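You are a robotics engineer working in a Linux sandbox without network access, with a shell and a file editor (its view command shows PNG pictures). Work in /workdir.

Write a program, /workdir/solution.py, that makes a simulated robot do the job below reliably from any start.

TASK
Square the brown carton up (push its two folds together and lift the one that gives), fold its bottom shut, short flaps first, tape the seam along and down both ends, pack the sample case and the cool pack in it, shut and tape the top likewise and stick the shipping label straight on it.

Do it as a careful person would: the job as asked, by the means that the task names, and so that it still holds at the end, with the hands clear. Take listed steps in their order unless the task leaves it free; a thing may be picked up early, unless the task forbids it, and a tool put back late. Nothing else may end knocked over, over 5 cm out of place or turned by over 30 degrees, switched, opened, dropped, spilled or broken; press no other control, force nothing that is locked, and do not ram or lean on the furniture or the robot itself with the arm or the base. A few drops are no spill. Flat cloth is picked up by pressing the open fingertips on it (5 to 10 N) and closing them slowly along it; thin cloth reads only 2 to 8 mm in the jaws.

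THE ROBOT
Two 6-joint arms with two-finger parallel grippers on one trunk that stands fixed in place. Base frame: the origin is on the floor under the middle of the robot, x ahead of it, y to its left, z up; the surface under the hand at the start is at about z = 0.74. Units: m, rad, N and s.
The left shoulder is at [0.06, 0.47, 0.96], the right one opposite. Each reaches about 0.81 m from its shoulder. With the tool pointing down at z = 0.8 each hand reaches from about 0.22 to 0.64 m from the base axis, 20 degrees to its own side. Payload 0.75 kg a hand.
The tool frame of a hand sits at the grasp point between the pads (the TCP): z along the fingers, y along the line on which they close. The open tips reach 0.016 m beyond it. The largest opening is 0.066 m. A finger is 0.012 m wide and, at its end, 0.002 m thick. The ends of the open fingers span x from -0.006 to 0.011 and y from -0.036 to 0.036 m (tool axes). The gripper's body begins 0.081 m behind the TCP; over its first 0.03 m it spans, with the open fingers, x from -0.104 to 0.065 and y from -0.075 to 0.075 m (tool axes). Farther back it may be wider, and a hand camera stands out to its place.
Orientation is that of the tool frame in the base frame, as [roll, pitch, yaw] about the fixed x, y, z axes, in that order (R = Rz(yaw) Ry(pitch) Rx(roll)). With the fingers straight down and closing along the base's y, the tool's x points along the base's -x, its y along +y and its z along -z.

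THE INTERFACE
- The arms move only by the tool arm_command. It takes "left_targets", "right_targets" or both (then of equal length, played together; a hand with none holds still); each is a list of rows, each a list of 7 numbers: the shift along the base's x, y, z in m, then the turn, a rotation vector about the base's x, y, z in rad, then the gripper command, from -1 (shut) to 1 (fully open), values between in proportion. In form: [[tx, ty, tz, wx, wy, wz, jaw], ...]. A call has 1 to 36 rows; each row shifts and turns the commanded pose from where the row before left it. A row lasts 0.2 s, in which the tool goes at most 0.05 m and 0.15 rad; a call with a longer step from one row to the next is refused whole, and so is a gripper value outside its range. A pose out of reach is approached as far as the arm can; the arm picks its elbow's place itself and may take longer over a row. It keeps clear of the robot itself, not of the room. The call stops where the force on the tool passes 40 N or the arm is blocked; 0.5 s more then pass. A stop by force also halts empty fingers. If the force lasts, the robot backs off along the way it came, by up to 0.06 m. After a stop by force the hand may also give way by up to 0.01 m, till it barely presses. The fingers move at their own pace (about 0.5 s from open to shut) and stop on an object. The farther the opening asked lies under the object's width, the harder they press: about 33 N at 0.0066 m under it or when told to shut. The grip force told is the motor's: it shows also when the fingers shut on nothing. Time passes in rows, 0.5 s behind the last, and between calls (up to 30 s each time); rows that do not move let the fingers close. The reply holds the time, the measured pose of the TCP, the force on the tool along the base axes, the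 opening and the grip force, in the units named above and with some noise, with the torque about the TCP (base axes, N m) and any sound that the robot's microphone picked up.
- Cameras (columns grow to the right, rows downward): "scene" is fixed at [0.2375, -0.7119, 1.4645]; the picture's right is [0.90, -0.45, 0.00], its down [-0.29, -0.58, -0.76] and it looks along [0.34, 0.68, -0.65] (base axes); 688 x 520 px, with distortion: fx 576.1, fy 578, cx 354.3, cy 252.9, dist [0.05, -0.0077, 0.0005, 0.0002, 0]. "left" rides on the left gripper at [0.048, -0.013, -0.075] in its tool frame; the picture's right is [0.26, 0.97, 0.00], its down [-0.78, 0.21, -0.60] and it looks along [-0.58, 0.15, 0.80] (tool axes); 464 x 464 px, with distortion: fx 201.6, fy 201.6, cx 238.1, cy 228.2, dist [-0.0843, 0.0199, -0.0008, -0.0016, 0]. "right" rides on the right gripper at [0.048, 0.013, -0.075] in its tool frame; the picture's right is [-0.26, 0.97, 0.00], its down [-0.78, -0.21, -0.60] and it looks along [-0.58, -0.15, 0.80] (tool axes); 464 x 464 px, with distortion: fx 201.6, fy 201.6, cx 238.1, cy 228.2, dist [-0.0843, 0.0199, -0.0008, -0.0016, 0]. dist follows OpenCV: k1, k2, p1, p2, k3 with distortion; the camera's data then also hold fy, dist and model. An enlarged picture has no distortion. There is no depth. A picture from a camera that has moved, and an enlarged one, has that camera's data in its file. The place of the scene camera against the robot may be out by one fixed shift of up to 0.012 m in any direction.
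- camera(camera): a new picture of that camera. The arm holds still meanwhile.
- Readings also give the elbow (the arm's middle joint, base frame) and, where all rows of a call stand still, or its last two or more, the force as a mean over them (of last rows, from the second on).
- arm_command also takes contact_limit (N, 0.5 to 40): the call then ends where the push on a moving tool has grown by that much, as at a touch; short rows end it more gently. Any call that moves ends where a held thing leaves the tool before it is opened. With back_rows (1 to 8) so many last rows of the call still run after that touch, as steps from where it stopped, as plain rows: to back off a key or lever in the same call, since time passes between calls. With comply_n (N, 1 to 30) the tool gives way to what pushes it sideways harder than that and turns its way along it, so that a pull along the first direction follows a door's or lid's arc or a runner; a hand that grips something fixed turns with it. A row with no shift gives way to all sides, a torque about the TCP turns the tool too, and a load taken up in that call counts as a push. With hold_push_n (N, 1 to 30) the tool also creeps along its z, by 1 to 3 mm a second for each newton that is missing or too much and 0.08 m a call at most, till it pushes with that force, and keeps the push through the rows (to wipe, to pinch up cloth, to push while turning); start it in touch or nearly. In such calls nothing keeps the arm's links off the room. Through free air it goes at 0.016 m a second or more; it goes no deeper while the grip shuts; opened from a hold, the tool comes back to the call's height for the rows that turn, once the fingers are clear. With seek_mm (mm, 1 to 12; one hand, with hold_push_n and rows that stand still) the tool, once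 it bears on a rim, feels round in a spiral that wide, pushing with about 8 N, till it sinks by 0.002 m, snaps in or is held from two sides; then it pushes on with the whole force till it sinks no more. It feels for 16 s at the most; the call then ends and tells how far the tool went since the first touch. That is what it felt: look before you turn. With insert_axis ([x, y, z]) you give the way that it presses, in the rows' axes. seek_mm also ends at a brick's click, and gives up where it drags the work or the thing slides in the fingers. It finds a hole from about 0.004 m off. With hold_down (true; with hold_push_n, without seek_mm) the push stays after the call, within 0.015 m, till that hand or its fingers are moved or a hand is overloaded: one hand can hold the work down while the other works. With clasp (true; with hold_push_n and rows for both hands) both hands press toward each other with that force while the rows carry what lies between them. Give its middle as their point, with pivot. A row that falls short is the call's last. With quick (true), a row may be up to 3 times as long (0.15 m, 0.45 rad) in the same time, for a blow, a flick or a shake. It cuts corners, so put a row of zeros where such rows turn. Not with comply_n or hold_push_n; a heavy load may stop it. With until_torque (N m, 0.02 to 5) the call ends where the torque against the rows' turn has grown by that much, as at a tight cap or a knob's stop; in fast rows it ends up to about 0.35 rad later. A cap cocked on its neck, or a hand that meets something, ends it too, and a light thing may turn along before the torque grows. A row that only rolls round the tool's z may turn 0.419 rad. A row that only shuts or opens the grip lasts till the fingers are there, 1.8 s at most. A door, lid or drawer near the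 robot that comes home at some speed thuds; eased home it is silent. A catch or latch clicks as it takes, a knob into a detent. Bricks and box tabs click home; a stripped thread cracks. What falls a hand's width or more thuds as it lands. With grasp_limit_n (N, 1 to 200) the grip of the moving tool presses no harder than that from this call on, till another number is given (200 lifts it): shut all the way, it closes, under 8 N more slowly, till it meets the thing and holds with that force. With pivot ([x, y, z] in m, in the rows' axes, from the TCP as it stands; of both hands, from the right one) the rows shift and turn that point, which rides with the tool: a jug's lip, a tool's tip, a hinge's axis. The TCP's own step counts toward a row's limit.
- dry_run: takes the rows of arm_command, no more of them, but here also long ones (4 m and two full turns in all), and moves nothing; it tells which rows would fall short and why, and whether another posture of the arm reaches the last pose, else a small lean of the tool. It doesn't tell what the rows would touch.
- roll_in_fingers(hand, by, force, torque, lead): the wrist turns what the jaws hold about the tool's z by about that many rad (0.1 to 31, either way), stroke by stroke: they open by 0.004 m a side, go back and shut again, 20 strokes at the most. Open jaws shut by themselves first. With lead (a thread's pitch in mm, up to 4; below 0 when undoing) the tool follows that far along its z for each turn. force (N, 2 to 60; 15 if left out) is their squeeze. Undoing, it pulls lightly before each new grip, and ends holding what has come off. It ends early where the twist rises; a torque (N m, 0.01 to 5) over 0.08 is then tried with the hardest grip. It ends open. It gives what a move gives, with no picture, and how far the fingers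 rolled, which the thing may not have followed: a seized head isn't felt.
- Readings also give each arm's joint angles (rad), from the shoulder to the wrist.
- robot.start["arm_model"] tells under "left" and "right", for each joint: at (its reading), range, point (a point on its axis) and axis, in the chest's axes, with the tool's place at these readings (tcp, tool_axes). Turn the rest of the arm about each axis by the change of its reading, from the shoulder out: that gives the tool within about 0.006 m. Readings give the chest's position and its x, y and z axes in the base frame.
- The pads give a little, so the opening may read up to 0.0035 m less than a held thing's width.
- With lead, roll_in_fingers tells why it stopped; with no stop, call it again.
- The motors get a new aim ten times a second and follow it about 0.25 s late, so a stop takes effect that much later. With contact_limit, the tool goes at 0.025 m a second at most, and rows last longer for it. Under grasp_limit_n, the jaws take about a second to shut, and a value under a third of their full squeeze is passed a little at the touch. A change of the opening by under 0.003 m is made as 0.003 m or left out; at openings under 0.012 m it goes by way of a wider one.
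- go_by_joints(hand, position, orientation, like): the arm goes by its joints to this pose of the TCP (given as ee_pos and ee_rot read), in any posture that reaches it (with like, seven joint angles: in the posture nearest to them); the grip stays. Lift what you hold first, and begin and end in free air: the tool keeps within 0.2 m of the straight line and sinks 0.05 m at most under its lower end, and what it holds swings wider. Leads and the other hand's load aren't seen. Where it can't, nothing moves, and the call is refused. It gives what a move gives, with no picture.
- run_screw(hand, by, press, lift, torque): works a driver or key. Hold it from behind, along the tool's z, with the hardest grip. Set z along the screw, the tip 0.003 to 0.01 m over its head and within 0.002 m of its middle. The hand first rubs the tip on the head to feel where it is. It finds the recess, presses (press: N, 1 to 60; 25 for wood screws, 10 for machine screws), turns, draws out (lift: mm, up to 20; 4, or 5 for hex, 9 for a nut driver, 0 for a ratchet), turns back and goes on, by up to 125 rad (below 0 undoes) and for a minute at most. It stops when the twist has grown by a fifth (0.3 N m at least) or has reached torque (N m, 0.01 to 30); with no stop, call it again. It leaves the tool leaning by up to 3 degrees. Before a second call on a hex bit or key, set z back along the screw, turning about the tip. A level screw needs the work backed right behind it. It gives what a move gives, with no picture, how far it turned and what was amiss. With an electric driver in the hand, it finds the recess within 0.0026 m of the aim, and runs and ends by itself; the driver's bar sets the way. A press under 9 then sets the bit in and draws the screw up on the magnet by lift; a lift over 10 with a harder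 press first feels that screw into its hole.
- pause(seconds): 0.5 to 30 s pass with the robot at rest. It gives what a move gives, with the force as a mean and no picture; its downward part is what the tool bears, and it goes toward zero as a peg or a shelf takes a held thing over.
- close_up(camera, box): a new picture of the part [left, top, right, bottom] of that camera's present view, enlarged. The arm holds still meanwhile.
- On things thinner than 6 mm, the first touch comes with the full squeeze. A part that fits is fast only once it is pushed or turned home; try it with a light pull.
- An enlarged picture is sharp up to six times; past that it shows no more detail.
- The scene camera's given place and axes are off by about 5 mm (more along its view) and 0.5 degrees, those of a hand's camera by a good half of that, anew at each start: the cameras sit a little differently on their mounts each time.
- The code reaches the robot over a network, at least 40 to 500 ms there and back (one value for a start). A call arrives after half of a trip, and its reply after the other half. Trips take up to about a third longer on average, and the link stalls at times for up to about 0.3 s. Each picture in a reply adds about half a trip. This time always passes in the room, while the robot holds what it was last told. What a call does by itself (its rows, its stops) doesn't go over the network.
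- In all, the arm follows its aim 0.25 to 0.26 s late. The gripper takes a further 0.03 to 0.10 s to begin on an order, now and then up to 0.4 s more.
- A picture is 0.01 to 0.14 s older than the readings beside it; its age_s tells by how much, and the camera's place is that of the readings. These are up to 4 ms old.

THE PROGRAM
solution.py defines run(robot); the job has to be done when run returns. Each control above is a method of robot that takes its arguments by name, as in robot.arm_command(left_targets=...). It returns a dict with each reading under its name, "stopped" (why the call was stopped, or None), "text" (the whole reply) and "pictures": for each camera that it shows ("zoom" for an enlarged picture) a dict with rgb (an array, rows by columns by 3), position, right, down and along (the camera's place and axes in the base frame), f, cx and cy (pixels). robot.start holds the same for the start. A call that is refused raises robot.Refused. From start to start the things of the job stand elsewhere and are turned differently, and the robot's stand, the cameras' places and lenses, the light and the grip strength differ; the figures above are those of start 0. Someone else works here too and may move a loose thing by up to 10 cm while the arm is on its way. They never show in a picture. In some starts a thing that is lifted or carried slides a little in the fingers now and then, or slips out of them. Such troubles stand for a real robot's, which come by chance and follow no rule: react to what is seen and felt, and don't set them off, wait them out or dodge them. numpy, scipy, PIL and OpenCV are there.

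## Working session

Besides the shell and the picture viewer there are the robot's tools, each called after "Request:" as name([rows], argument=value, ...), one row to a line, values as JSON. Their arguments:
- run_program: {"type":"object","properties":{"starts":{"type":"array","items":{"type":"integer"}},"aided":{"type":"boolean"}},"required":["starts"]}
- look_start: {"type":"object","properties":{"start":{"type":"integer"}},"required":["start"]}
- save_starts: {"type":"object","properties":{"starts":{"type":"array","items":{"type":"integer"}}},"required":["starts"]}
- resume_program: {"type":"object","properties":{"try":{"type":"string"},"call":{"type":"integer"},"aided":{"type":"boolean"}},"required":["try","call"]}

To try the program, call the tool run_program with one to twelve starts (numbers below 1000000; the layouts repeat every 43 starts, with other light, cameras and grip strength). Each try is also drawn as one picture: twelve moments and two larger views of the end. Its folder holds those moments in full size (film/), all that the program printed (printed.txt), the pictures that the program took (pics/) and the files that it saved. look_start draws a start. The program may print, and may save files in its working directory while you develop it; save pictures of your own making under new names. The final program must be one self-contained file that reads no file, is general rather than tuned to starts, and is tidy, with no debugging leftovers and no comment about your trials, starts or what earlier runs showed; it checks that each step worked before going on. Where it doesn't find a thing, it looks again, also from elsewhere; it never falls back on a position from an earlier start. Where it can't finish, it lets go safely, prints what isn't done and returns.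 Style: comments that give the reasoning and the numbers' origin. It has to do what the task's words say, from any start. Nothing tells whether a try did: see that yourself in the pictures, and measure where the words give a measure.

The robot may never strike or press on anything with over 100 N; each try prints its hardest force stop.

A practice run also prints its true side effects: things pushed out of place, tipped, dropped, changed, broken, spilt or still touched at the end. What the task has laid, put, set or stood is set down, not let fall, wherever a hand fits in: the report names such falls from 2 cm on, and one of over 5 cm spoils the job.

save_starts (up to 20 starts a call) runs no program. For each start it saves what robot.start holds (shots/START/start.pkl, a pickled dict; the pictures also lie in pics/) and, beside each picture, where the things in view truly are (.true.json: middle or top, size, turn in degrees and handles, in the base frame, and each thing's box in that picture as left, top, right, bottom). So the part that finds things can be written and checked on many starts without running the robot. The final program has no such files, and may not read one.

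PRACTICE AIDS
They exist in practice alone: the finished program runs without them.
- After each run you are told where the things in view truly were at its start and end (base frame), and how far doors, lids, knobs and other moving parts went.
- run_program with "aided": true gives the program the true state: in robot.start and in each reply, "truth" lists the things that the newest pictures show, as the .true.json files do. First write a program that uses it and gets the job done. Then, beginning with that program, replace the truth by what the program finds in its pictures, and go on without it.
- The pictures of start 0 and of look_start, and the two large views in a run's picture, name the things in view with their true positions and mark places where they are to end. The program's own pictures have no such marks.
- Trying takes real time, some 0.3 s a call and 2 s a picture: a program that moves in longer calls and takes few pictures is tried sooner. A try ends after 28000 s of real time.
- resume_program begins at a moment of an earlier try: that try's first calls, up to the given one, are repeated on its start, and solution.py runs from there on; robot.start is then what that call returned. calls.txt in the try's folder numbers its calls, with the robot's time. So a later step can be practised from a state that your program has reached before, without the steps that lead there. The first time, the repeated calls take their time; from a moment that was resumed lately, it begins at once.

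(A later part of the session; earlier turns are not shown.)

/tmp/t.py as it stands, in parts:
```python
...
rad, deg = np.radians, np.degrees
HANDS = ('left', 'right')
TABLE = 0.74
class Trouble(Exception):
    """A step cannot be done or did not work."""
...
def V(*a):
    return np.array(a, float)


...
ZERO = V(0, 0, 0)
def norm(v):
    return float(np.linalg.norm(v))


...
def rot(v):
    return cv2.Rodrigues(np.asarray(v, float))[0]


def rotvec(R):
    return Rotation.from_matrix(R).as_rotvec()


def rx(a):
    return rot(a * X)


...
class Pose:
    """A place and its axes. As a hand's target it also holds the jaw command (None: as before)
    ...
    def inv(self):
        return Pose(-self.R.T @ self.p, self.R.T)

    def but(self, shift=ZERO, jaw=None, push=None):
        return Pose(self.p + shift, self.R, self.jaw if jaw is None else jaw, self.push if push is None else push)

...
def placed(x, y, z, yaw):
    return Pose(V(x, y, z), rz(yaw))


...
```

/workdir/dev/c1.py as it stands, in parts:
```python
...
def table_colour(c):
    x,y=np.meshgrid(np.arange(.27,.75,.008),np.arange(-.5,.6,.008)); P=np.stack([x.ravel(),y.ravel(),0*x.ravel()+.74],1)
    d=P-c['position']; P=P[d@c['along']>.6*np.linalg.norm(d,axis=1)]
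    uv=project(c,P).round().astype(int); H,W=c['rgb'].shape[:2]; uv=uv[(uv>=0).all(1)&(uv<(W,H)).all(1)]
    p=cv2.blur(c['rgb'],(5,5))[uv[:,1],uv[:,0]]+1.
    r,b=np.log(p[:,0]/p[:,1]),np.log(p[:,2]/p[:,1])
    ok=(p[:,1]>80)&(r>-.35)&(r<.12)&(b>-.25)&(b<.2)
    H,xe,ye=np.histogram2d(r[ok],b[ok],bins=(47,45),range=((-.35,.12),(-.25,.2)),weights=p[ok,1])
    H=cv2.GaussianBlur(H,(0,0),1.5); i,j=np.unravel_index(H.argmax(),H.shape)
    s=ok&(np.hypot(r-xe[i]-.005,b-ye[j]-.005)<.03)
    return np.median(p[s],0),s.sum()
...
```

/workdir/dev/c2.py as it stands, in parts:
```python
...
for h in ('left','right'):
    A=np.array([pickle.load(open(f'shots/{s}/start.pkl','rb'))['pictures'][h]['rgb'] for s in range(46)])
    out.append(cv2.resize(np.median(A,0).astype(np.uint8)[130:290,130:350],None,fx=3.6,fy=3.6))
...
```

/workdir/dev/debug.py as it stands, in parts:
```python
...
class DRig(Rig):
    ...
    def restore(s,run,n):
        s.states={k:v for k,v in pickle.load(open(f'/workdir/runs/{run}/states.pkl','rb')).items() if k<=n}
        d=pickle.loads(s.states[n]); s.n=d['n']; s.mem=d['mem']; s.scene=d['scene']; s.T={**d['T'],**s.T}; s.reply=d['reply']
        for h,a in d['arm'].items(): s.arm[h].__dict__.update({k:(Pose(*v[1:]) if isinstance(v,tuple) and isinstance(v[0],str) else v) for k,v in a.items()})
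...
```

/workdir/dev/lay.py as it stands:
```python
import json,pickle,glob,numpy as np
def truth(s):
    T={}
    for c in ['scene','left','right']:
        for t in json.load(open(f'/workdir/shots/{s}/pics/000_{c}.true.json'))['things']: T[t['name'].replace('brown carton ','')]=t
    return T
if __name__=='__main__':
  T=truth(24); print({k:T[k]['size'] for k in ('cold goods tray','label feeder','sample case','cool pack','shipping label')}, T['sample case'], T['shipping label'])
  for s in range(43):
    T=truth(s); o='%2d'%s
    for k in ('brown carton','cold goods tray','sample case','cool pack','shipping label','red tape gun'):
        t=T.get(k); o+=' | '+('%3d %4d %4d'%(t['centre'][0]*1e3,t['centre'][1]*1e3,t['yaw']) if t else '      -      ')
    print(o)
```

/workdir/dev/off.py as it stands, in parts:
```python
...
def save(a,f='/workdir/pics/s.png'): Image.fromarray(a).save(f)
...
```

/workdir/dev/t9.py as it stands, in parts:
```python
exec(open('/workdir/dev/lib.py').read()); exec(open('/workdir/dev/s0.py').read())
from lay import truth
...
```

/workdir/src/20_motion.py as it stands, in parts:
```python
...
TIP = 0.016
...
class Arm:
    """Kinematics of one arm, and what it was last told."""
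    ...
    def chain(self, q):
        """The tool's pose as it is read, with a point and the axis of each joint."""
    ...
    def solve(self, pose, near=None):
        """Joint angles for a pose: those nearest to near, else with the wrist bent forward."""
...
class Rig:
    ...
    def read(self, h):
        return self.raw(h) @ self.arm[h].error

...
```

View /workdir/pics/s.png

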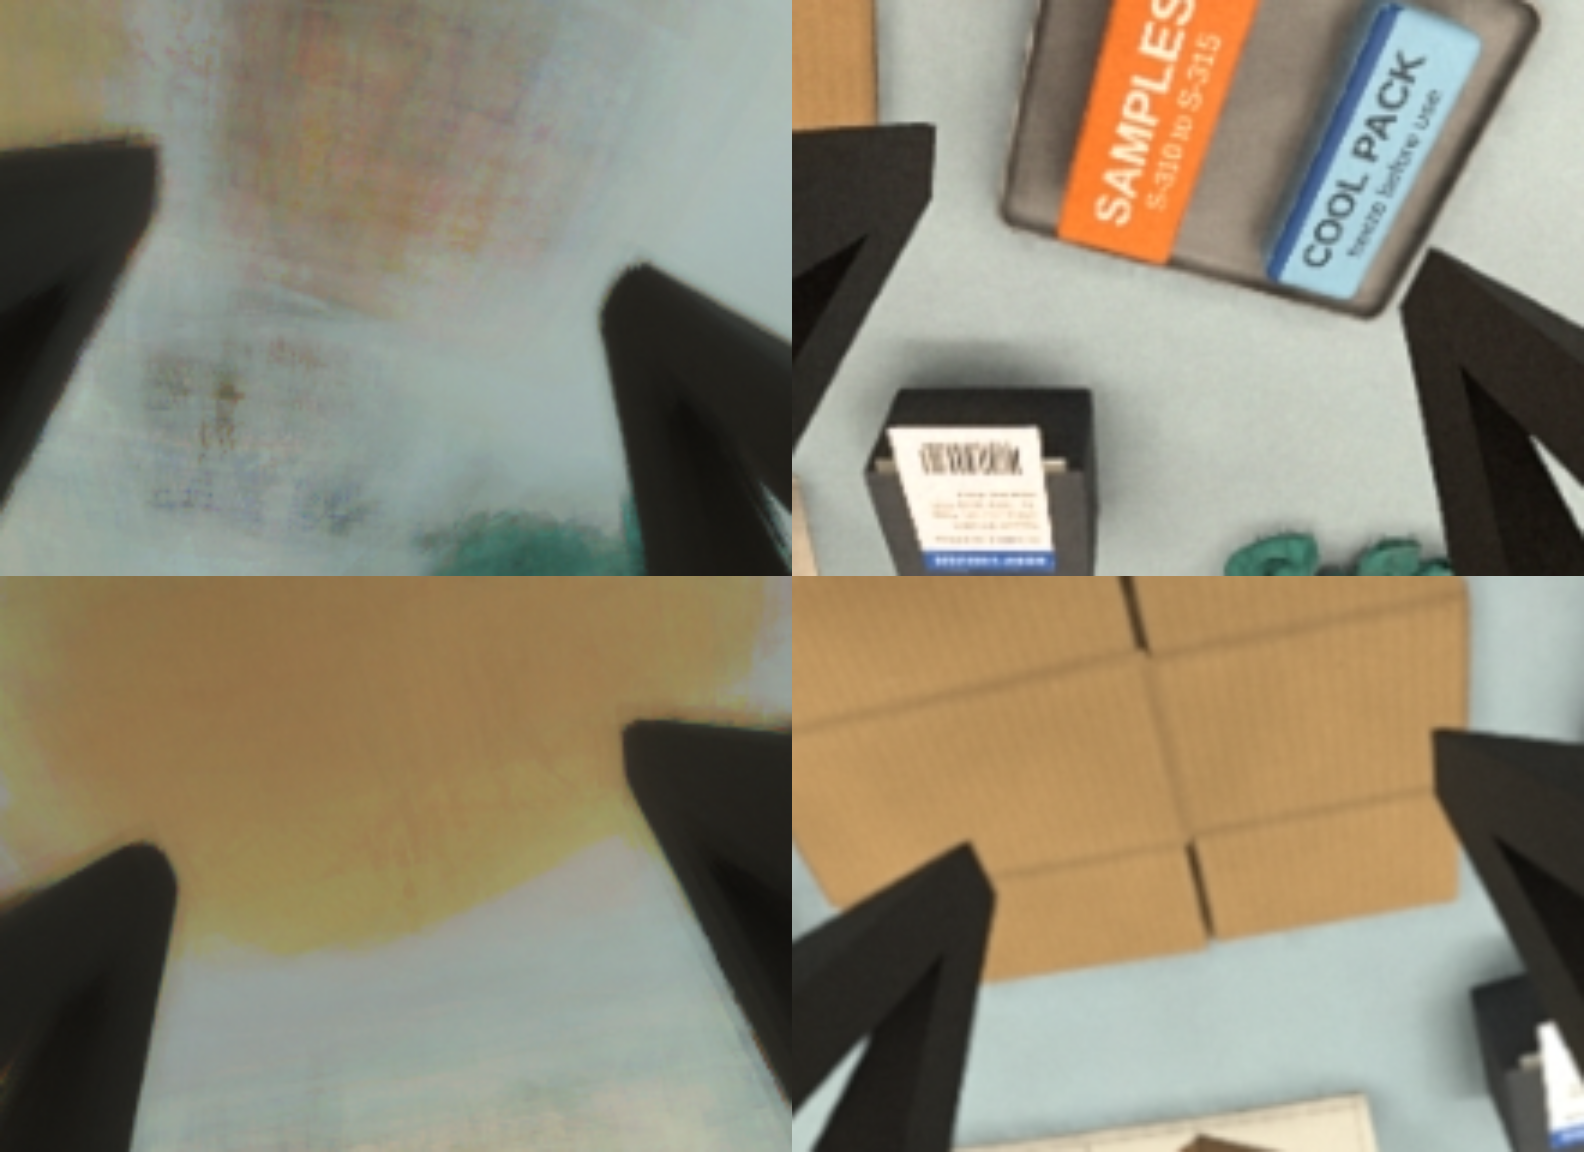

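```bash
cd /workdir; cat > src/30_vision.py <<'E'
# ---------------------------------------------------------------- seeing
# A thing is a list of convex solids, each (colour, corners), built from a few numbers. It is measured by
# moving those numbers until the solids' outline lies on the edges of that colour in all pictures at once.

# For each colour, the mix of R, G and B in which its edges stand out. With the table taken as white, the
# differences are blind to shadows on the table.
CONTRAST = dict(card=(1, 0, -1), orange=(1, 0, -1), blue=(-1, 0, 1), red=(1, -2, 1), roll=(1, 0, -1),
                white=(1, 1, 1), black=(-1, -1, -1))
# How far (m, rad) a camera may be from where it is told to be: at first, and from picture to picture.
UNCALIBRATED = dict(hand=(0.006, rad(4)), scene=(0.012, rad(0.6)))
CALIBRATED = dict(hand=(0.001, rad(0.5)), scene=(0.0015, rad(0.1)))
SAMPLE_STEP = 5         # px between the samples along an outline
EDGE_NOISE = 1.5        # px; more than a single edge's, as neighbouring samples err together


def nudged(d):
    return Pose(d[:3], rot(d[3:]))


def given_pose(picture):
    return Pose(picture['position'], np.column_stack([picture[k] for k in ('right', 'down', 'along')]))


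class Eye:
    """A camera: its place on what carries it, the carrier's error, and the colour that the table has in it."""

    def __init__(self, name, picture, carrier):
        self.name, self.kind = name, 'scene' if name == 'scene' else 'hand'
        self.told = self.mount = carrier.inv() @ given_pose(picture)
        self.error = nudged(np.zeros(6))
        self.white = None


class View:
    """One picture, without distortion and sorted into colours."""

    def __init__(self, eye, picture):
        self.eye, self.raw = eye, given_pose(picture) @ eye.told.inv()
        self.f, self.c = V(picture['f'], picture.get('fy', picture['f'])), V(picture['cx'], picture['cy'])
        rgb = np.asarray(picture['rgb'], np.uint8)
        if 'dist' in picture:
            K = V((self.f[0], 0, self.c[0]), (0, self.f[1], self.c[1]), (0, 0, 1))
            rgb = cv2.undistort(rgb, K, V(*picture['dist']))
        self.size = V(*rgb.shape[1::-1])
        self.slip = np.zeros(6)
        if eye.white is None:
            eye.white = self.table_colour(rgb)
        self.rgb = ((rgb + 1.0) / eye.white).astype(np.float32)
        self.masks = self.sort_colours()

    @property
    def carrier(self):
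        return self.raw @ self.eye.error @ nudged(self.slip)

    @property
    def camera(self):
        return self.carrier @ self.eye.mount

    def project(self, points, camera=None):
        camera = camera or self.camera
        d = (points - camera.p) @ camera.R
        return self.c + self.f * d[..., :2] / np.maximum(d[..., 2:], 0.02), d[..., 2]

    def sees(self, uv, depth, border=3):
        return (depth > 0.03) & (uv > border).all(-1) & (uv < self.size - 1 - border).all(-1)

    def on_level(self, uv, z):
        camera = self.camera
        d = np.concatenate([(uv - self.c) / self.f, np.ones(uv.shape[:-1] + (1,))], -1) @ camera.R.T
        return camera.p + d * (z - camera.p[2]) / np.minimum(d[..., 2:], -0.05)

    def table_colour(self, rgb):
        """The commonest pale colour where the table must be."""
        x, y = np.meshgrid(np.arange(0.27, 0.75, 0.008), np.arange(-0.5, 0.6, 0.008))
        uv, depth = self.project(np.column_stack([x.ravel(), y.ravel(), np.full(x.size, TABLE)]))
        u, v = uv[self.sees(uv, depth)].astype(int).T
        p = cv2.blur(rgb, (5, 5))[v, u] + 1.0
        tint = np.log(p[:, ::2] / p[:, 1:2])
        pale = (p[:, 1] > 80) & (np.abs(tint - (-0.11, -0.03)) < 0.23).all(1)
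        if pale.sum() < 100:
            raise Trouble('the %s camera does not see the table' % self.eye.name)
        p, tint = p[pale], tint[pale]
        near = np.linalg.norm(tint[::10, None] - tint, axis=2) < 0.03
        return np.median(p[near[(near @ p[:, 1]).argmax()]], 0)

    def sort_colours(self):
        """Tints are log(R/G) and log(B/G): card (0.33, -0.43), tape (0.5, -0.9), sample case (0.75, -1.0),
        gun (1.1, -0.2), cool pack (-0.2, 0.15), label (0.12, -0.1); the robot is dark and nearly grey."""
        R, G, B = cv2.split(cv2.GaussianBlur(self.rgb, (0, 0), 0.8) + 0.01)
        r, b, top = np.log(R / G), np.log(B / G), np.maximum(np.maximum(R, G), B)
        warm = (r - b > 0.52) & (R - B > 0.07)
        red = warm & (r > 0.45) & (b > -0.5 * r)
        orange = warm & ~red & (r > 0.59 - np.maximum(0, b + 0.75) * 0.35)
        card = warm & ~red & ~orange & (r > 0.2)
        masks = dict(card=card, orange=orange, red=red, roll=warm & (red | (r - b > 0.98)),
                     blue=(b - r > 0.17) & (b > 0.03) & (top > 0.2), white=(top > 0.85) & (r > 0.05) & ~warm,
                     black=(top < 0.36) & ~warm, dim=(top < 0.5) & ~warm)
        square = np.ones((3, 3), np.uint8)
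        return {k: cv2.morphologyEx(cv2.morphologyEx(m.astype(np.uint8), cv2.MORPH_OPEN, square), cv2.MORPH_CLOSE, square)
                for k, m in masks.items()}

    def hidden(self, colour):
        """Where the robot may be in the way. White and black things are told by brightness alone."""
        return self.masks['dim'] * (colour not in ('white', 'black')) & ~self.masks[colour]

    def draw(self, solids, scale=1.0):
        """For each colour, the part of the picture that the solids cover."""
        camera, covers = self.camera, {}
        for colour, corners in solids:
            cover = covers.setdefault(colour, np.zeros((self.size[::-1] * scale).astype(int), np.uint8))
            uv, depth = self.project(corners, camera)
            if depth.max() > 0.03:
                cv2.fillConvexPoly(cover, cv2.convexHull((uv * scale * 8).astype(np.int32)), 1, shift=3)
        return covers

    def outline(self, solids):
        """Samples of the outline, each as its colour and the weights of the corners that it lies between."""
        camera, first, ends, shares, colours = self.camera, 0, [], [], []
        for colour, corners in solids:
            uv, _ = self.project(corners, camera)
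            hull = cv2.convexHull(uv.astype(np.float32), returnPoints=False)[:, 0]
            for i, j in zip(hull, np.roll(hull, -1)):
                count = min(80, int(norm(uv[j] - uv[i]) / SAMPLE_STEP + 0.4))
                ends += [(first + i, first + j)] * count
                shares += [(k + 0.5) / count for k in range(count)]
                colours += [colour] * count
            first += len(corners)
        ends, shares, colours = np.array(ends, int).reshape(-1, 2), V(*shares), np.array(colours)
        weights = np.zeros((len(ends), first))
        rows = np.arange(len(ends))
        weights[rows, ends[:, 0]], weights[rows, ends[:, 1]] = 1 - shares, shares
        corners = np.vstack([c for _, c in solids])
        points = weights @ corners
        uv, depth = self.project(points, camera)
        along = self.project(points + 0.01 * (corners[ends[:, 1]] - corners[ends[:, 0]]), camera)[0] - uv
        out = along[:, ::-1] * (1, -1) / (np.linalg.norm(along, axis=1, keepdims=True) + 1e-12)
        keep = self.sees(uv, depth, 5)
        for colour, cover in self.draw(solids).items():
            keep &= (colours != colour) | (sample(cover, uv + 2.5 * out) == 0)
        return colours[keep], weights[keep], uv[keep], out[keep]

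    def edges(self, colour, uv, out, reach):
        """How far outward of each sample the colour ends (nan: nowhere near), and which samples can be judged."""
        t = np.arange(-reach - 3, reach + 4)
        line = uv[:, None] + t[:, None] * out[:, None]
        inside, hidden = sample(self.masks[colour], line) > 0, sample(self.hidden(colour), line, 1) > 0
        ends = inside[:, 2:-4] & inside[:, 3:-3] & ~inside[:, 4:-2] & ~inside[:, 6:] & ~hidden[:, 5:-1] & ~hidden[:, 6:]
        cost = np.where(ends, np.abs(t[3:-3] + 0.5), np.inf)
        rough = t[3:-3][cost.argmin(1)] + 0.5
        # To a fraction of a pixel: the middle of the contrast's fall.
        s = np.arange(-3.5, 4)
        line = uv[:, None] + (rough[:, None] + s)[..., None] * out[:, None]
        fall = np.maximum(0, -np.diff(sample(self.rgb, line, smooth=True) @ V(*CONTRAST[colour]), axis=1)) ** 2 + 1e-12
        offset = np.where(ends.any(1), rough + fall @ (s[1:] - 0.5) / fall.sum(1), np.nan)
        return offset, ~hidden[:, reach:reach + 7].any(1)


def sample(image, uv, beyond=0, smooth=False):
    flat = uv.reshape(-1, 1, 2).astype(np.float32)
    if not len(flat):
        return np.zeros(uv.shape[:-1] + image.shape[2:])
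    parts = [cv2.remap(image, flat[k:k + 30000], None, cv2.INTER_LINEAR if smooth else cv2.INTER_NEAREST, borderValue=beyond)
             for k in range(0, len(flat), 30000)]
    return np.concatenate(parts).reshape(uv.shape[:-1] + image.shape[2:])


class Fit:
    """The numbers of a shape that suit the pictures best, how sure each is, and how much of the outline was met."""

    def __init__(self, shape, guess, spread, views, reaches=(20, 12, 8, 5, 3, 3), cameras=CALIBRATED):
        self.x, n = V(*guess), len(guess)
        prior = np.zeros((n + 6 * len(views),) * 2)
        prior[:n, :n] = np.diag(V(*spread) ** 2)
        for i, a in enumerate(views):
            a.slip = np.zeros(6)
            for j, b in enumerate(views):
                own, shared = (np.repeat(table[a.eye.kind], 3) ** 2 for table in (CALIBRATED, cameras))
                prior[n + 6 * i:n + 6 * i + 6, n + 6 * j:n + 6 * j + 6] = np.diag(own * (i == j) + shared * (a.eye is b.eye))
        prior = np.linalg.inv(prior)
        for reach in reaches:
            J, offsets, judged = self.measure(shape, views, reach)
            found = np.isfinite(offsets)
            J, e = J[found], offsets[found]
            state, step = np.concatenate([self.x - guess] + [v.slip for v in views]), np.zeros(len(prior))
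            for scale in (reach, reach / 2, reach / 4):
                w = 1 / (1 + ((e - J @ step) / scale) ** 2) / max(EDGE_NOISE, reach / 2) ** 2
                normal = prior + J.T @ (w[:, None] * J)
                step = np.linalg.solve(normal, J.T @ (w * e) - prior @ state)
            self.x = self.x + step[:n]
            for i, view in enumerate(views):
                view.slip = view.slip + step[n + 6 * i:n + 6 * i + 6]
        self.spread = np.sqrt(np.diag(np.linalg.inv(normal))[:n])
        self.met = int((np.abs(np.nan_to_num(offsets, nan=9))[judged] < 2.5).sum())
        self.share = self.met / max(1, judged.sum())

    def measure(self, shape, views, reach):
        """The edges' offsets from the outline, and how the outline moves with each unknown."""
        solids, n = shape(self.x), len(self.x)
        corners = np.vstack([c for _, c in solids])
        moves = [(np.vstack([c for _, c in shape(self.x + d)]) - corners) / 1e-4 for d in 1e-4 * np.eye(n)]
        Js, offsets, judged = [np.zeros((0, n + 6 * len(views)))], [np.zeros(0)], [np.zeros(0, bool)]
        for i, view in enumerate(views):
            colours, weights, uv, out = view.outline(solids)
            camera, carrier = view.camera, view.carrier
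            points = weights @ corners
            depth = (points - camera.p) @ camera.R[:, 2]
            slope = np.column_stack([out * view.f, -(out * (uv - view.c)).sum(1)]) / depth[:, None] @ camera.R.T
            J = np.zeros((len(uv), n + 6 * len(views)))
            for k, move in enumerate(moves):
                J[:, k] = (slope * (weights @ move)).sum(1)
            J[:, n + 6 * i:n + 6 * i + 6] = -np.hstack([slope @ carrier.R, np.cross(points - carrier.p, slope) @ carrier.R])
            for colour in set(colours):
                mine = colours == colour
                offset, plain = view.edges(colour, uv[mine], out[mine], reach)
                Js.append(J[mine]), offsets.append(offset), judged.append(plain)
        return np.vstack(Js), np.concatenate(offsets), np.concatenate(judged)


def search(shape, guess, views, yaws):
    """A rough place from nothing: the shape is tried on every patch of its colour, at each of the yaws, and the
    best tries are shifted and turned until they cover the most of that colour and the least of anything else."""
    solids, gains, tries = shape(V(*guess)), [], []
    colour = solids[0][0]
    for view in views:
        view.slip = np.zeros(6)
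        size = tuple((view.size / 4).astype(int))
        gains.append({c: cv2.resize(2.0 * view.masks[c] + view.hidden(c) - 1, size, interpolation=cv2.INTER_AREA)
                      for c in {c for c, _ in solids}})
        _, _, stats, centres = cv2.connectedComponentsWithStats(view.masks[colour])
        for k in 1 + np.argsort(-stats[1:, 4])[:3]:
            for yaw in yaws:
                x = V(0, 0, yaw, *guess[3:])
                middle = np.vstack([p for c, p in shape(x) if c == colour]).mean(0)
                x[:2] = (view.on_level(centres[k], middle[2]) - middle)[:2]
                if stats[k, 4] > 60 and 0.1 < x[0] < 0.9 and abs(x[1]) < 0.8:
                    tries.append(x)

    def gain(x):
        solids = shape(x)
        return sum(g[c][cover > 0].sum() for view, g in zip(views, gains) for c, cover in view.draw(solids, 0.25).items())

    def climb(x):
        best = gain(x)
        for step in (0.04, 0.02, 0.01, 0.005):
            moves = [s * d for d in np.eye(len(x))[:3] * V(step, step, 6 * step)[:, None] for s in (1, -1)]
            for _ in range(8):
                value, k = max((gain(x + d), k) for k, d in enumerate(moves))
                if value <= best:
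                    break
                best, x = value, x + moves[k]
        return best, x

    return [x for _, x in sorted(map(climb, sorted(tries, key=gain)[-3:]), key=lambda t: -t[0])]


E
cat > src/35_shapes.py <<'E'
# ---------------------------------------------------------------- the things, measured in pictures of them

BOARD = 0.0035
LENGTH, WIDTH, HEIGHT = 0.2105, 0.1455, 0.101       # the carton's inside
FLAP, SLIT = 0.074, 0.003
# Carton axes: x along the seam, z out of the end that is up. Walls and flaps are listed in this order:
NEAR, FAR, LEFT, RIGHT = range(4)
OUTWARD = (-X, X, Y, -Y)
CUBE = V(*[(x, y, z) for x in (-1, 1) for y in (-1, 1) for z in (-1, 1)])


def block(middle, half, axes=np.eye(3)):
    return middle + (CUBE * half) @ axes


def drum(u, v, radius, low, high, sides=24):
    a = np.arange(sides) * 2 * np.pi / sides
    return np.vstack([np.column_stack([u + radius * np.cos(a), v + radius * np.sin(a), np.full(sides, w)]) for w in (low, high)])


def carton(K, corner, upper, lower):
    """Four walls round K, with that angle between a long and a short one, and how far each flap is folded in."""
    across = V(np.cos(corner), np.sin(corner), 0)
    walls = [(s * LENGTH / 2 * X, across, WIDTH, s * np.cross(across, Z), HEIGHT / 2 - BOARD) for s in (-1, 1)]
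    walls += [(s * WIDTH / 2 * across, X, LENGTH, s * Y, HEIGHT / 2) for s in (1, -1)]
    panels = []
    for (middle, along, length, out, half), *angles in zip(walls, upper, lower):
        middle = middle + out * BOARD / 2
        panels.append(block(middle, (length / 2, BOARD / 2, half), V(along, out, Z)))
        for end, a in zip((Z, -Z), angles):
            way, face = end * np.cos(a) - out * np.sin(a), out * np.cos(a) + end * np.sin(a)
            panels.append(block(middle + end * half + way * FLAP / 2, (length / 2 - SLIT, BOARD / 2, FLAP / 2), V(along, face, way)))
    return [('card', K @ p) for p in panels]


def tube_frame(x, y, yaw, corner):
    """The carton on its long wall, the middle of which is at x, y; its bottom end is towards the robot."""
    return placed(x, y, TABLE, yaw) @ Pose(V(WIDTH / 2 * np.cos(corner), 0, BOARD + WIDTH / 2 * np.sin(corner)), rx(np.pi / 2))


def tube(v):
    return carton(tube_frame(*v), v[3], np.zeros(4), np.zeros(4))


def fingers(tool, width):
    """The last 25 mm of both fingers."""
    return [('black', tool @ V(*[(x, s * (width / 2 + y), z) for z, xs, ys in FINGER for x in xs for y in ys])) for s in (1, -1)]


FINGER = ((TIP, (-0.006, 0.006), (0, 0.002)), (TIP - 0.025, (-0.009, 0.012), (0, 0.008)))


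E
cat > dev/lib.py <<'E'
import pickle,sys,glob,json,time
from PIL import Image
for f in sorted(glob.glob('/workdir/src/[1-8]*.py')): exec(open(f).read())
np.set_printoptions(precision=4, suppress=True, linewidth=200)
sys.path.insert(0,'/workdir/dev')
from lay import truth
def states(run):
    S=pickle.load(open(f'/workdir/runs/{run}/states.pkl','rb')); return {k:pickle.loads(v) for k,v in S.items()}
def P_(v): return Pose(*v[1:])
def raw(rep,h): return Pose(rep[h+'_ee_pos'], Rotation.from_euler('xyz', rep[h+'_ee_rot']).as_matrix())
def load(f):
    c=json.load(open(f[:-4]+'.json')); c={k:(np.array(v) if isinstance(v,list) else v) for k,v in c.items()}
    c['rgb']=np.array(Image.open(f).convert('RGB')); return c
def shot(s): return pickle.load(open(f'/workdir/shots/{s}/start.pkl','rb'))
ST=shot(0)
TOLD={h:raw(ST,h).inv()@given_pose(ST['pictures'][h]) for h in HANDS}
def eyes_of(pics):
    E={}
    for n,p in pics.items():
        E[n]=Eye(n,p,given_pose(p)@TOLD[n].inv() if n in HANDS else given_pose(p)); View(E[n],p)
    return E
def run_eyes(run): return eyes_of({n:load(f'/workdir/runs/{run}/pics/000_{n}.png') for n in ('scene','left','right')})
def overlay(view,solids,k=1,crop=False,reach=3):
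    im=cv2.resize((view.rgb*175).clip(0,255).astype(np.uint8),None,fx=k,fy=k)
    col,w,uv,out=view.outline(solids)
    for c in set(col):
        m=col==c; off,j=view.edges(c,uv[m],out[m],reach)
        for p,o,jj in zip(uv[m],off,j):
            cv2.circle(im,tuple((((p+.5)*k-.5)*8).astype(int).tolist()),9,(0,255,0) if abs(o)<2.5 else (255,0,255) if jj else (80,80,255),-1,cv2.LINE_AA,3)
    if crop and len(uv):
        c=(uv.min(0)+uv.max(0))/2*k; h=(uv.max(0)-uv.min(0)).max()*k*.6+8; im=cv2.getRectSubPix(im,(int(2*h),int(2*h)),tuple(map(float,c)))
    return im
def sheet(ims,cols=4,w=400,labels=None):
    T=[]
    for i,im in enumerate(ims):
        f=w/max(im.shape[:2]); t=np.zeros((w,w,3),np.uint8); r=cv2.resize(im,None,fx=f,fy=f,interpolation=cv2.INTER_AREA)[:w,:w]; t[:r.shape[0],:r.shape[1]]=r
        if labels: cv2.putText(t,str(labels[i]),(3,14),0,.5,(255,255,0),1,cv2.LINE_AA)
        T.append(t)
    while len(T)%cols: T.append(T[0]*0)
    Image.fromarray(np.vstack([np.hstack(T[i:i+cols]) for i in range(0,len(T),cols)])).save('/workdir/pics/s.png')
PAL=dict(dim=(70,70,70),black=(0,0,0),card=(190,140,70),roll=(255,255,0),orange=(255,100,0),red=(200,0,0),blue=(0,100,255),white=(255,255,255))
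def classes(view):
    im=np.full(view.rgb.shape,160,np.uint8)
    for k,c in PAL.items(): im[view.masks[k]>0]=c
    return im
E
cat > dev/v1.py <<'E'
exec(open('/workdir/dev/lib.py').read())
ims=[]
for s in (3,13,21,302-301):
    st=shot(s); E=eyes_of(st['pictures'])
    ims+=[classes(View(E[n],st['pictures'][n])) for n in E]
sheet(ims,6,270)
# fingers
rows=[]
V_=[]
for s in range(46):
    st=shot(s); E=eyes_of(st['pictures']); V_+=[View(E[h],st['pictures'][h]) for h in HANDS]
def shape(view,v,dims):
    global FINGER
    FINGER=((TIP,(dims[0],dims[1]),(0,.002)),(TIP-.025,(dims[2],dims[3]),(0,dims[4])))
    return fingers(view.raw@Pose(v[:3],np.eye(3)),.066)
dims=V(-.006,.006,-.009,.012,.008); CALIBRATED['hand']=(1e-6,1e-6)
for it in range(3):
    R=np.array([(lambda f:[*f.x,f.share])(Fit(lambda v:shape(w,v,v[3:]),[0,0,0,*dims],[.003 if it else .001]*3+[.002 if it<2 else 1e-5]*5,[w],reaches=(12,8,5,3,3))) for w in V_])
    dims=np.median(R[:,3:8],0); print(1e3*dims,'mean',1e3*R[::2,:3].mean(0),1e3*R[1::2,:3].mean(0),'sd',1e3*R[:,:3].std(0),R[:,8].min(),R[:,8].mean())
sheet(ims+[overlay(V_[i],shape(V_[i],R[i],dims),2,True) for i in range(6)],6,270)
E
python3 dev/v1.py
```

```text
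[-4.0923  7.0934 -8.1454 13.2336  8.7423] mean [ 1.0855  0.1158 -0.0144] [1.471  0.2839 0.3527] sd [0.8391 1.1932 0.5369] 0.15625 0.5119086647885789
[-3.0486  6.9543 -7.7714 12.9193  9.4048] mean [ 1.0568  0.1053 -0.3952] [ 2.6543  0.4473 -0.4946] sd [2.1337 1.7659 2.0182] 0.37142857142857144 0.6002440925807604
[-3.0485  6.9543 -7.7714 12.9193  9.4048] mean [ 0.9165  0.1136 -0.2974] [ 2.7256  0.4492 -0.4061] sd [2.3971 1.763  2.2709] 0.3835616438356164 0.5945718628618397
```

View /workdir/pics/s.png

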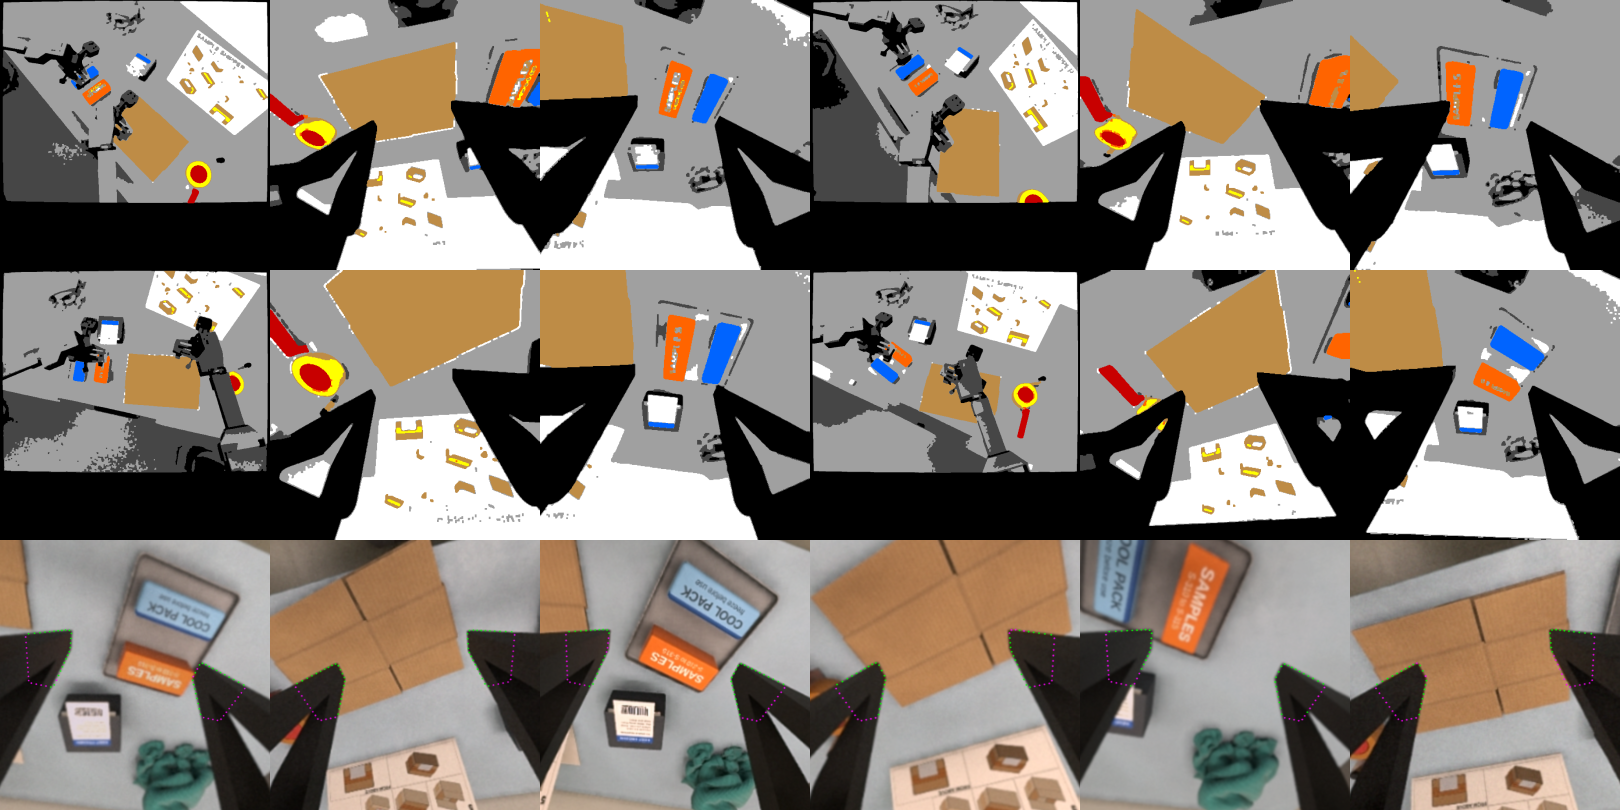

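```bash
cd /workdir; sed -i 's/^FINGER = .*/FINGER = ((TIP, (-0.0012, 0.0088), (0, 0.002)), (TIP - 0.025, (-0.006, 0.0147), (0, 0.0094)))/' src/35_shapes.py
cat > dev/v2.py <<'E'
exec(open('/workdir/dev/lib.py').read())
print([1e3*(raw(shot(s),'right').inv()@given_pose(shot(s)['pictures']['right'])).p for s in range(3)])
out={}; ims=[]
for s in (13,302,17,201):
    run=f'069_start{s}'; E=run_eyes(run); S=states(run); H=pickle.load(open(f'runs/{run}/hist.pkl','rb'))
    t=S[max(S)]['T']['brown carton']; g=V(*t['centre'][:2],rad(t['yaw']),rad(2))
    Q={h:[] for h in HANDS}; last=None
    for name,k,r in H:
        if 'left_ee_pos' in r: last=r
        if name=='camera' and k['camera'] in HANDS: Q[k['camera']].append(np.delete(last[k['camera']+'_joint angles'],2))
    for h in HANDS:
        W=[View(E[h],load(f)) for f in sorted(glob.glob(f'runs/{run}/pics/*_{h}.png'))[2:]]
        o=np.array([Fit(lambda v:fingers(w.carrier@Pose(v,np.eye(3)),.066),ZERO,[.003]*3,[w],reaches=(12,8,5,3,3),cameras=dict(hand=(0,0))).x-w.slip[:3] for w in W])
        print(s,h,'fingers',1e3*np.median(o,0),1e3*o.std(0)); E[h].mount=E[h].told.but(shift=-np.median(o,0))
        t0=time.time(); f=Fit(tube,g,[1e-5,1e-5,1e-5,1e-5],W,reaches=(30,30,20,12,8,5,3,3),cameras=UNCALIBRATED)
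        d=np.mean([w.slip for w in W],0); E[h].error=nudged(d); print('   E',1e3*d[:3],deg(d[3:]),'share %.2f'%f.share,'%.1fs'%(time.time()-t0))
        keep=CALIBRATED['hand']; CALIBRATED['hand']=(.004,rad(2)); D=[]
        for w in W:
            f=Fit(tube,g,[1e-5]*4,[w],reaches=(12,8,5,3,3),cameras=dict(hand=(0,0))); D.append(w.slip)
            if s==302 and len(ims)<8 and len(D)%2: ims.append(overlay(w,tube(g),1,True))
        CALIBRATED['hand']=keep; D=np.array(D); print('   sd',1e3*D[:,:3].std(0),deg(D[:,3:].std(0)))
        out[s,h]=(np.array(Q[h][1:]),[(w.raw.p,w.raw.R,w.carrier.p,w.carrier.R) for w in W])
pickle.dump(out,open('dev/cal.pkl','wb')); sheet(ims,4,400)
E
python3 dev/v2.py
```

```text
[array([ 48.9803,  12.8081, -74.4432]), array([ 48.4751,  12.0828, -74.5035]), array([ 47.5802,  12.782 , -74.1947])]
13 left fingers [-1.202   1.9545 -4.7401] [0.2363 0.0581 0.1761]
   E [ 0.0335  0.5536 -4.4073] [ 0.9435  0.0749 -0.1858] share 0.99 0.2s
   sd [2.2589 3.0293 2.0818] [0.8919 0.7532 0.2925]
13 right fingers [-1.3752  2.1203 -1.3084] [0.0875 0.1042 0.3445]
   E [-0.3784 -0.347   2.5116] [-1.6604 -4.2025 -5.313 ] share 0.90 0.2s
   sd [4.9127 1.1259 3.9944] [2.5541 1.741  0.8264]
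302 left fingers [ 2.6225 -2.4812 -1.1797] [0.1223 0.0469 0.205 ]
   E [ 0.3744  2.22   -2.0459] [-0.1804 -0.6652 -0.8121] share 0.99 0.3s
   sd [3.7568 4.5076 2.2408] [1.5629 1.5329 0.254 ]
302 right fingers [ 2.9221  1.2523 -1.581 ] [0.5109 0.2433 0.4278]
   E [ 2.1731  1.9556 -2.4049] [-1.1511 -0.1297  0.411 ] share 0.99 0.3s
   sd [2.4973 0.877  1.3521] [1.7466 1.3378 0.3716]
17 left fingers [-6.0449  0.8541  1.6883] [0.0631 0.0358 0.1798]
   E [-0.8297 -0.7649 -4.664 ] [ 1.1239  0.2415 -0.7191] share 1.00 0.2s
   sd [1.663  1.6811 1.6387] [1.0259 0.8511 0.4563]
17 right fingers [-0.9456  5.6864 -0.5336] [1.0711 0.4774 1.0199]
   E [ 2.2568  3.6868 -4.1704] [ 0.5344 -2.6085 -3.2293] share 0.97 0.2s
   sd [5.2334 3.0987 1.9841] [3.1103 1.2925 0.2355]
201 left fingers [ 0.3739  4.0258 -0.9167] [0.0826 0.0725 0.2638]
   E [-3.0783  3.8172 -0.1529] [-0.3084 -0.8061 -5.0184] share 0.99 0.2s
   sd [2.7258 3.5014 1.4797] [1.2179 1.0934 0.299 ]
201 right fingers [ 4.5849 -0.2259  0.1449] [0.4273 0.2199 1.2778]
   E [ 0.3092  0.7024 -1.1082] [-0.7266  0.1237  0.8426] share 1.00 0.2s
   sd [2.6087 1.6442 0.8848] [1.2732 1.2486 0.2715]
```

View /workdir/pics/s.png

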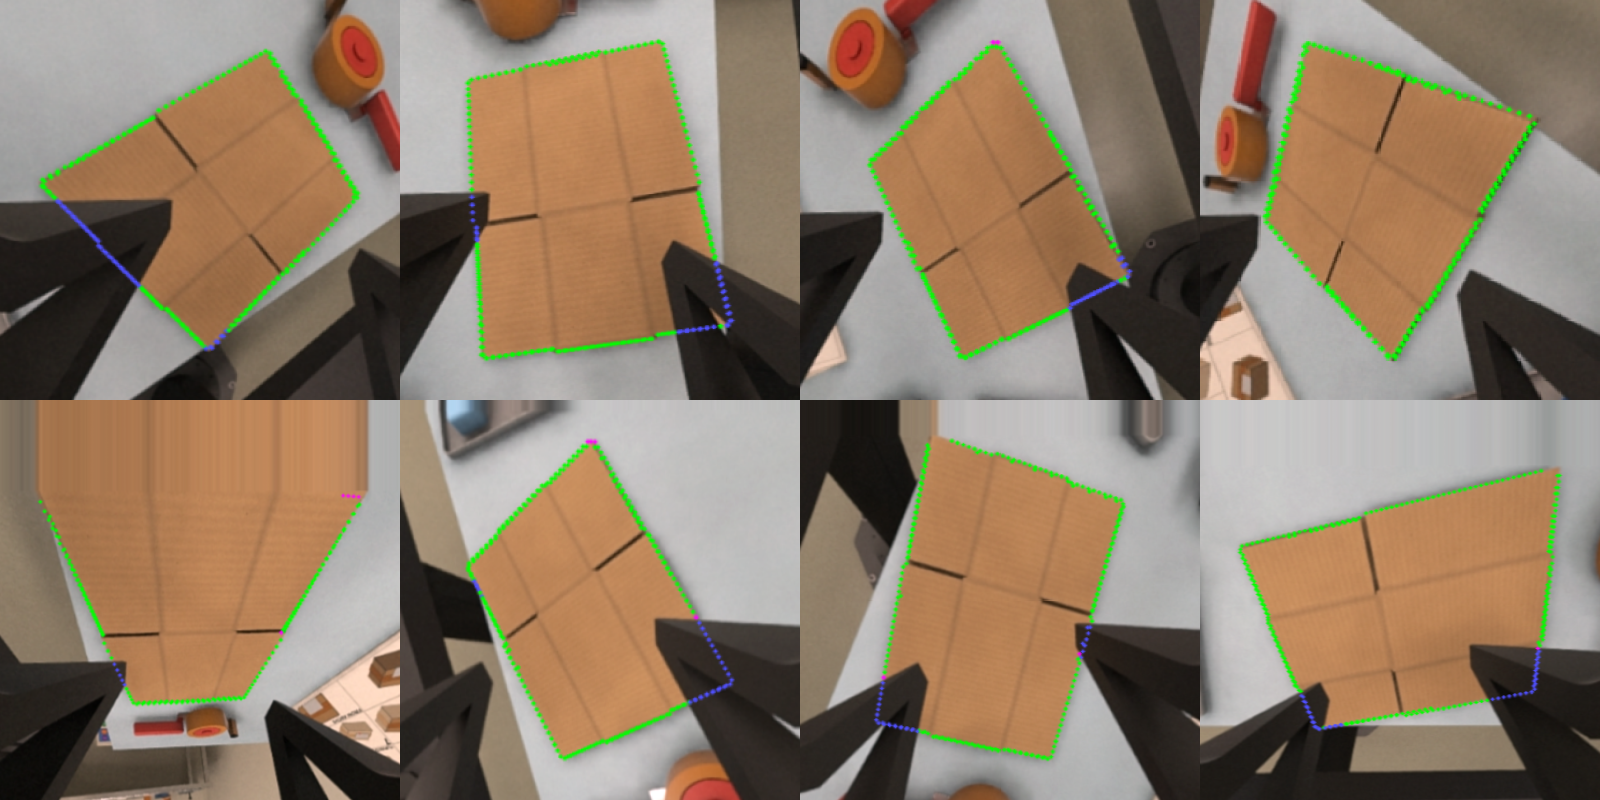

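```bash
cd /workdir; cat > dev/v3.py <<'E'
exec(open('/workdir/dev/lib.py').read())
D=pickle.load(open('dev/cal.pkl','rb'))
def diff(a,b): return np.r_[1e3*(a.p-b.p),deg(rotvec(a.R@b.R.T))]
M=[]
for s in range(46):
    st=shot(s)
    for h in HANDS:
        a=Arm(h); q=np.delete(st[h+'_joint angles'],2); M.append(np.r_[diff(a.chain(q)[0],raw(st,h)),diff(a.chain(q)[0].inv()@given_pose(st['pictures'][h]),TOLD[h]),diff(raw(st,h).inv()@given_pose(st['pictures'][h]),TOLD[h])])
M=np.array(M); print(M[::2].mean(0),M[::2].std(0),sep='\n')
def grav(a,q):
    pose,pts,axes=a.chain(q); return (np.cross(pts[4]+.08*pose.R[:,2]-pts,-Z)*axes).sum(1)
for model in ('tool','joint','joint+tool','joint+grav','all'):
  print(model)
  for (s,h),(Q,W) in D.items():
    a=Arm(h); Q=[a.solve(Pose(w[0],w[1]),q) for q,w in zip(Q,W)]
    def res(x): return np.array([diff(a.chain(q+x[:6]+x[12:]*grav(a,q))[0]@nudged(x[6:12]),Pose(w[2],w[3]))/V(1,1,1,.3,.3,.3) for q,w in zip(Q,W)])
    sig=np.r_[[.05 if model!='tool' else 1e-6]*6,np.repeat((.005,.1) if 'tool' in model or model=='all' else (1e-6,1e-6),3),[.2 if model in('joint+grav','all') else 1e-6]*6]
    r=least_squares(lambda y:np.r_[res(y*sig).ravel(),y],np.zeros(18)); x=r.x*sig; R=res(x)*V(1,1,1,.3,.3,.3)
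    print('  ',s,h[0],'rms %.1fmm %.2fdeg'%(np.sqrt((R[:,:3]**2).sum(1).mean()),np.sqrt((R[:,3:]**2).sum(1).mean())),*([np.round(deg(x[:6]),1)] if model!='tool' else []),*([np.round(1e3*x[6:9],1),np.round(deg(x[9:12]),1)] if sig[6]>1e-5 else []),*([np.round(x[13:17],2)] if sig[12]>1e-5 else []))
E
python3 dev/v3.py
```

```text
[-0.0617 -0.0632  0.0499 -0.0261  0.048  -0.0399  0.7252 -0.7372  0.0302 -0.0695  0.0794  0.0033  0.7348 -0.7327 -0.065  -0.0438  0.1269  0.0438]
[0.2399 0.2045 0.3116 0.0628 0.0529 0.0652 0.9178 0.7541 0.3193 0.0664 0.0566 0.0572 0.9002 0.7423 0.1782 0.0674 0.0561 0.0589]
tool
   13 l rms 4.3mm 1.20deg [-0.5  0.2 -4.1] [ 0.9  0.2 -0.2]
   13 r rms 6.4mm 3.20deg [1.  0.  1.6] [-1.9 -3.8 -5.8]
   302 l rms 6.3mm 2.21deg [ 0.7  2.3 -2.2] [-0.2 -0.7 -0.8]
   302 r rms 3.0mm 2.23deg [ 2.5  1.9 -2.4] [-1.1 -0.2  0.3]
   17 l rms 2.9mm 1.40deg [-0.2 -1.3 -4.8] [ 1.   0.2 -0.8]
   17 r rms 6.4mm 3.38deg [-0.5  3.2 -4.3] [ 0.5 -2.1 -3.1]
   201 l rms 4.7mm 1.65deg [-3.1  4.2 -0.4] [-0.2 -0.8 -5. ]
   201 r rms 3.2mm 1.81deg [ 1.   1.2 -1.2] [-0.7  0.   0.8]
joint
   13 l rms 2.6mm 0.72deg [-0.7 -0.5  0.7  1.7  0.8 -1.6]
   13 r rms 4.6mm 0.60deg [ 2.7 -1.2  1.1 -4.8 -2.8 -1.9]
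   302 l rms 2.9mm 0.45deg [ 0.5 -0.8  0.9 -0.1 -2.4  1.2]
   302 r rms 2.8mm 0.61deg [-0.6 -1.1  1.   2.  -1.3 -0.5]
   17 l rms 1.9mm 0.80deg [-0.4 -0.9  1.2  2.2 -0.6 -1.3]
   17 r rms 6.9mm 1.02deg [ 0.4 -2.   2.1  0.5 -3.8 -2.9]
   201 l rms 2.8mm 0.54deg [ 0.8 -0.5  0.9 -1.8 -2.2  6.8]
   201 r rms 1.7mm 0.41deg [ 0.1  0.7 -1.2 -0.9  2.1  1.1]
joint+tool
   13 l rms 1.6mm 0.39deg [-0.6  0.3 -0.3  1.6  1.1 -0.3] [ 0.6  1.8 -4.3] [ 0.6 -0.1  1.2]
   13 r rms 3.3mm 0.53deg [ 2.5  0.   0.7 -4.8 -3.1 -0.4] [ 2.5 -3.5 -5.8] [-0.6 -0.1 -1.8]
   302 l rms 2.3mm 0.42deg [ 0.5 -0.4  0.6  0.1 -2.4  0.2] [ 1.6  1.3 -1.4] [-0.  -0.1 -0.8]
   302 r rms 2.2mm 0.42deg [-0.7 -0.9  1.2  2.1 -1.5 -0.1] [ 2.   0.7 -1.5] [ 0.1 -0.5 -0.5]
   17 l rms 1.7mm 0.67deg [-0.4 -1.   1.1  2.1 -0.5 -0.2] [-1.1  1.   0.6] [0.3 0.1 0.9]
   17 r rms 4.3mm 0.86deg [ 0.3 -1.5  2.9  0.6 -4.6 -0.6] [ 2.3  1.4 -8.6] [ 0.7 -0.8 -2.4]
   201 l rms 1.7mm 0.38deg [ 0.8  0.1  0.  -2.  -1.7  1.4] [-1.4  1.3 -3. ] [ 0.3 -0.3 -5.6]
   201 r rms 1.6mm 0.34deg [ 0.2  0.8 -1.  -0.9  1.9  0.2] [ 0.5  0.5 -1.1] [-0.1 -0.2  0.9]
joint+grav
   13 l rms 2.6mm 0.70deg [-0.7 -0.7  0.7  1.6  0.7 -1.5] [ 0.01 -0.01 -0.02  0.06]
   13 r rms 3.3mm 0.67deg [ 2.7 -3.5 -2.8 -4.5 -2.8 -1.8] [ 0.11  0.23  0.31 -0.08]
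   302 l rms 2.9mm 0.32deg [ 0.5 -1.5  1.3  0.3 -2.3  1. ] [ 0.03 -0.02  0.19 -0.06]
   302 r rms 2.6mm 0.50deg [-0.6 -2.5  0.3  2.  -1.3 -0.4] [0.06 0.04 0.11 0.04]
   17 l rms 1.9mm 0.79deg [-0.4 -1.1 -0.   2.2 -0.7 -1.2] [ 0.01  0.07  0.02 -0.06]
   17 r rms 5.1mm 0.92deg [ 0.3 -4.8 -0.1  0.5 -3.5 -3. ] [0.11 0.13 0.49 0.07]
   201 l rms 2.6mm 0.45deg [ 0.8 -2.4  2.2 -1.7 -2.2  7. ] [ 0.06 -0.08  0.18  0.14]
   201 r rms 1.5mm 0.40deg [ 0.   0.9  0.6 -0.8  2.1  1. ] [-0.01 -0.11 -0.01  0.01]
all
   13 l rms 1.4mm 0.33deg [-0.5  1.  -2.9  1.3  0.9 -0.2] [ 1.3  2.  -6. ] [ 0.6 -0.1  1. ] [-0.01  0.13 -0.07 -0.01]
   13 r rms 2.6mm 0.48deg [ 2.4 -2.4 -1.7 -4.3 -2.9 -0.5] [ 2.4 -1.8 -4.6] [-0.6 -0.4 -1.8] [ 0.1   0.16  0.21 -0.14]
   302 l rms 2.2mm 0.31deg [ 0.5 -1.1 -0.6  0.3 -2.5  0.2] [ 1.9  1.3 -1.1] [ 0.   0.  -0.8] [ 0.02  0.07  0.21 -0.03]
   302 r rms 1.9mm 0.36deg [-0.7 -2.2  0.6  2.1 -1.4 -0.1] [ 2.1  0.6 -0.4] [ 0.1 -0.3 -0.5] [0.05 0.03 0.15 0.05]
   17 l rms 1.6mm 0.63deg [-0.4 -1.1 -0.6  2.  -0.6 -0.2] [-0.7  1.   0.1] [0.4 0.2 0.8] [ 0.01  0.1   0.05 -0.03]
   17 r rms 3.6mm 0.82deg [ 0.2 -3.2  1.3  0.5 -4.5 -0.6] [ 2.6  2.  -6.2] [ 0.4 -0.5 -2.4] [ 0.06  0.08  0.35 -0.12]
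   201 l rms 1.6mm 0.34deg [ 0.8 -1.4  1.1 -2.  -1.8  1.4] [-1.4  1.3 -2.4] [ 0.2 -0.2 -5.7] [ 0.05 -0.05  0.06  0.08]
   201 r rms 1.4mm 0.34deg [ 0.1  1.   0.4 -0.9  1.9  0.2] [ 0.2  0.5 -1.2] [-0.1 -0.2  0.8] [-0.01 -0.09 -0.08 -0.01]
```

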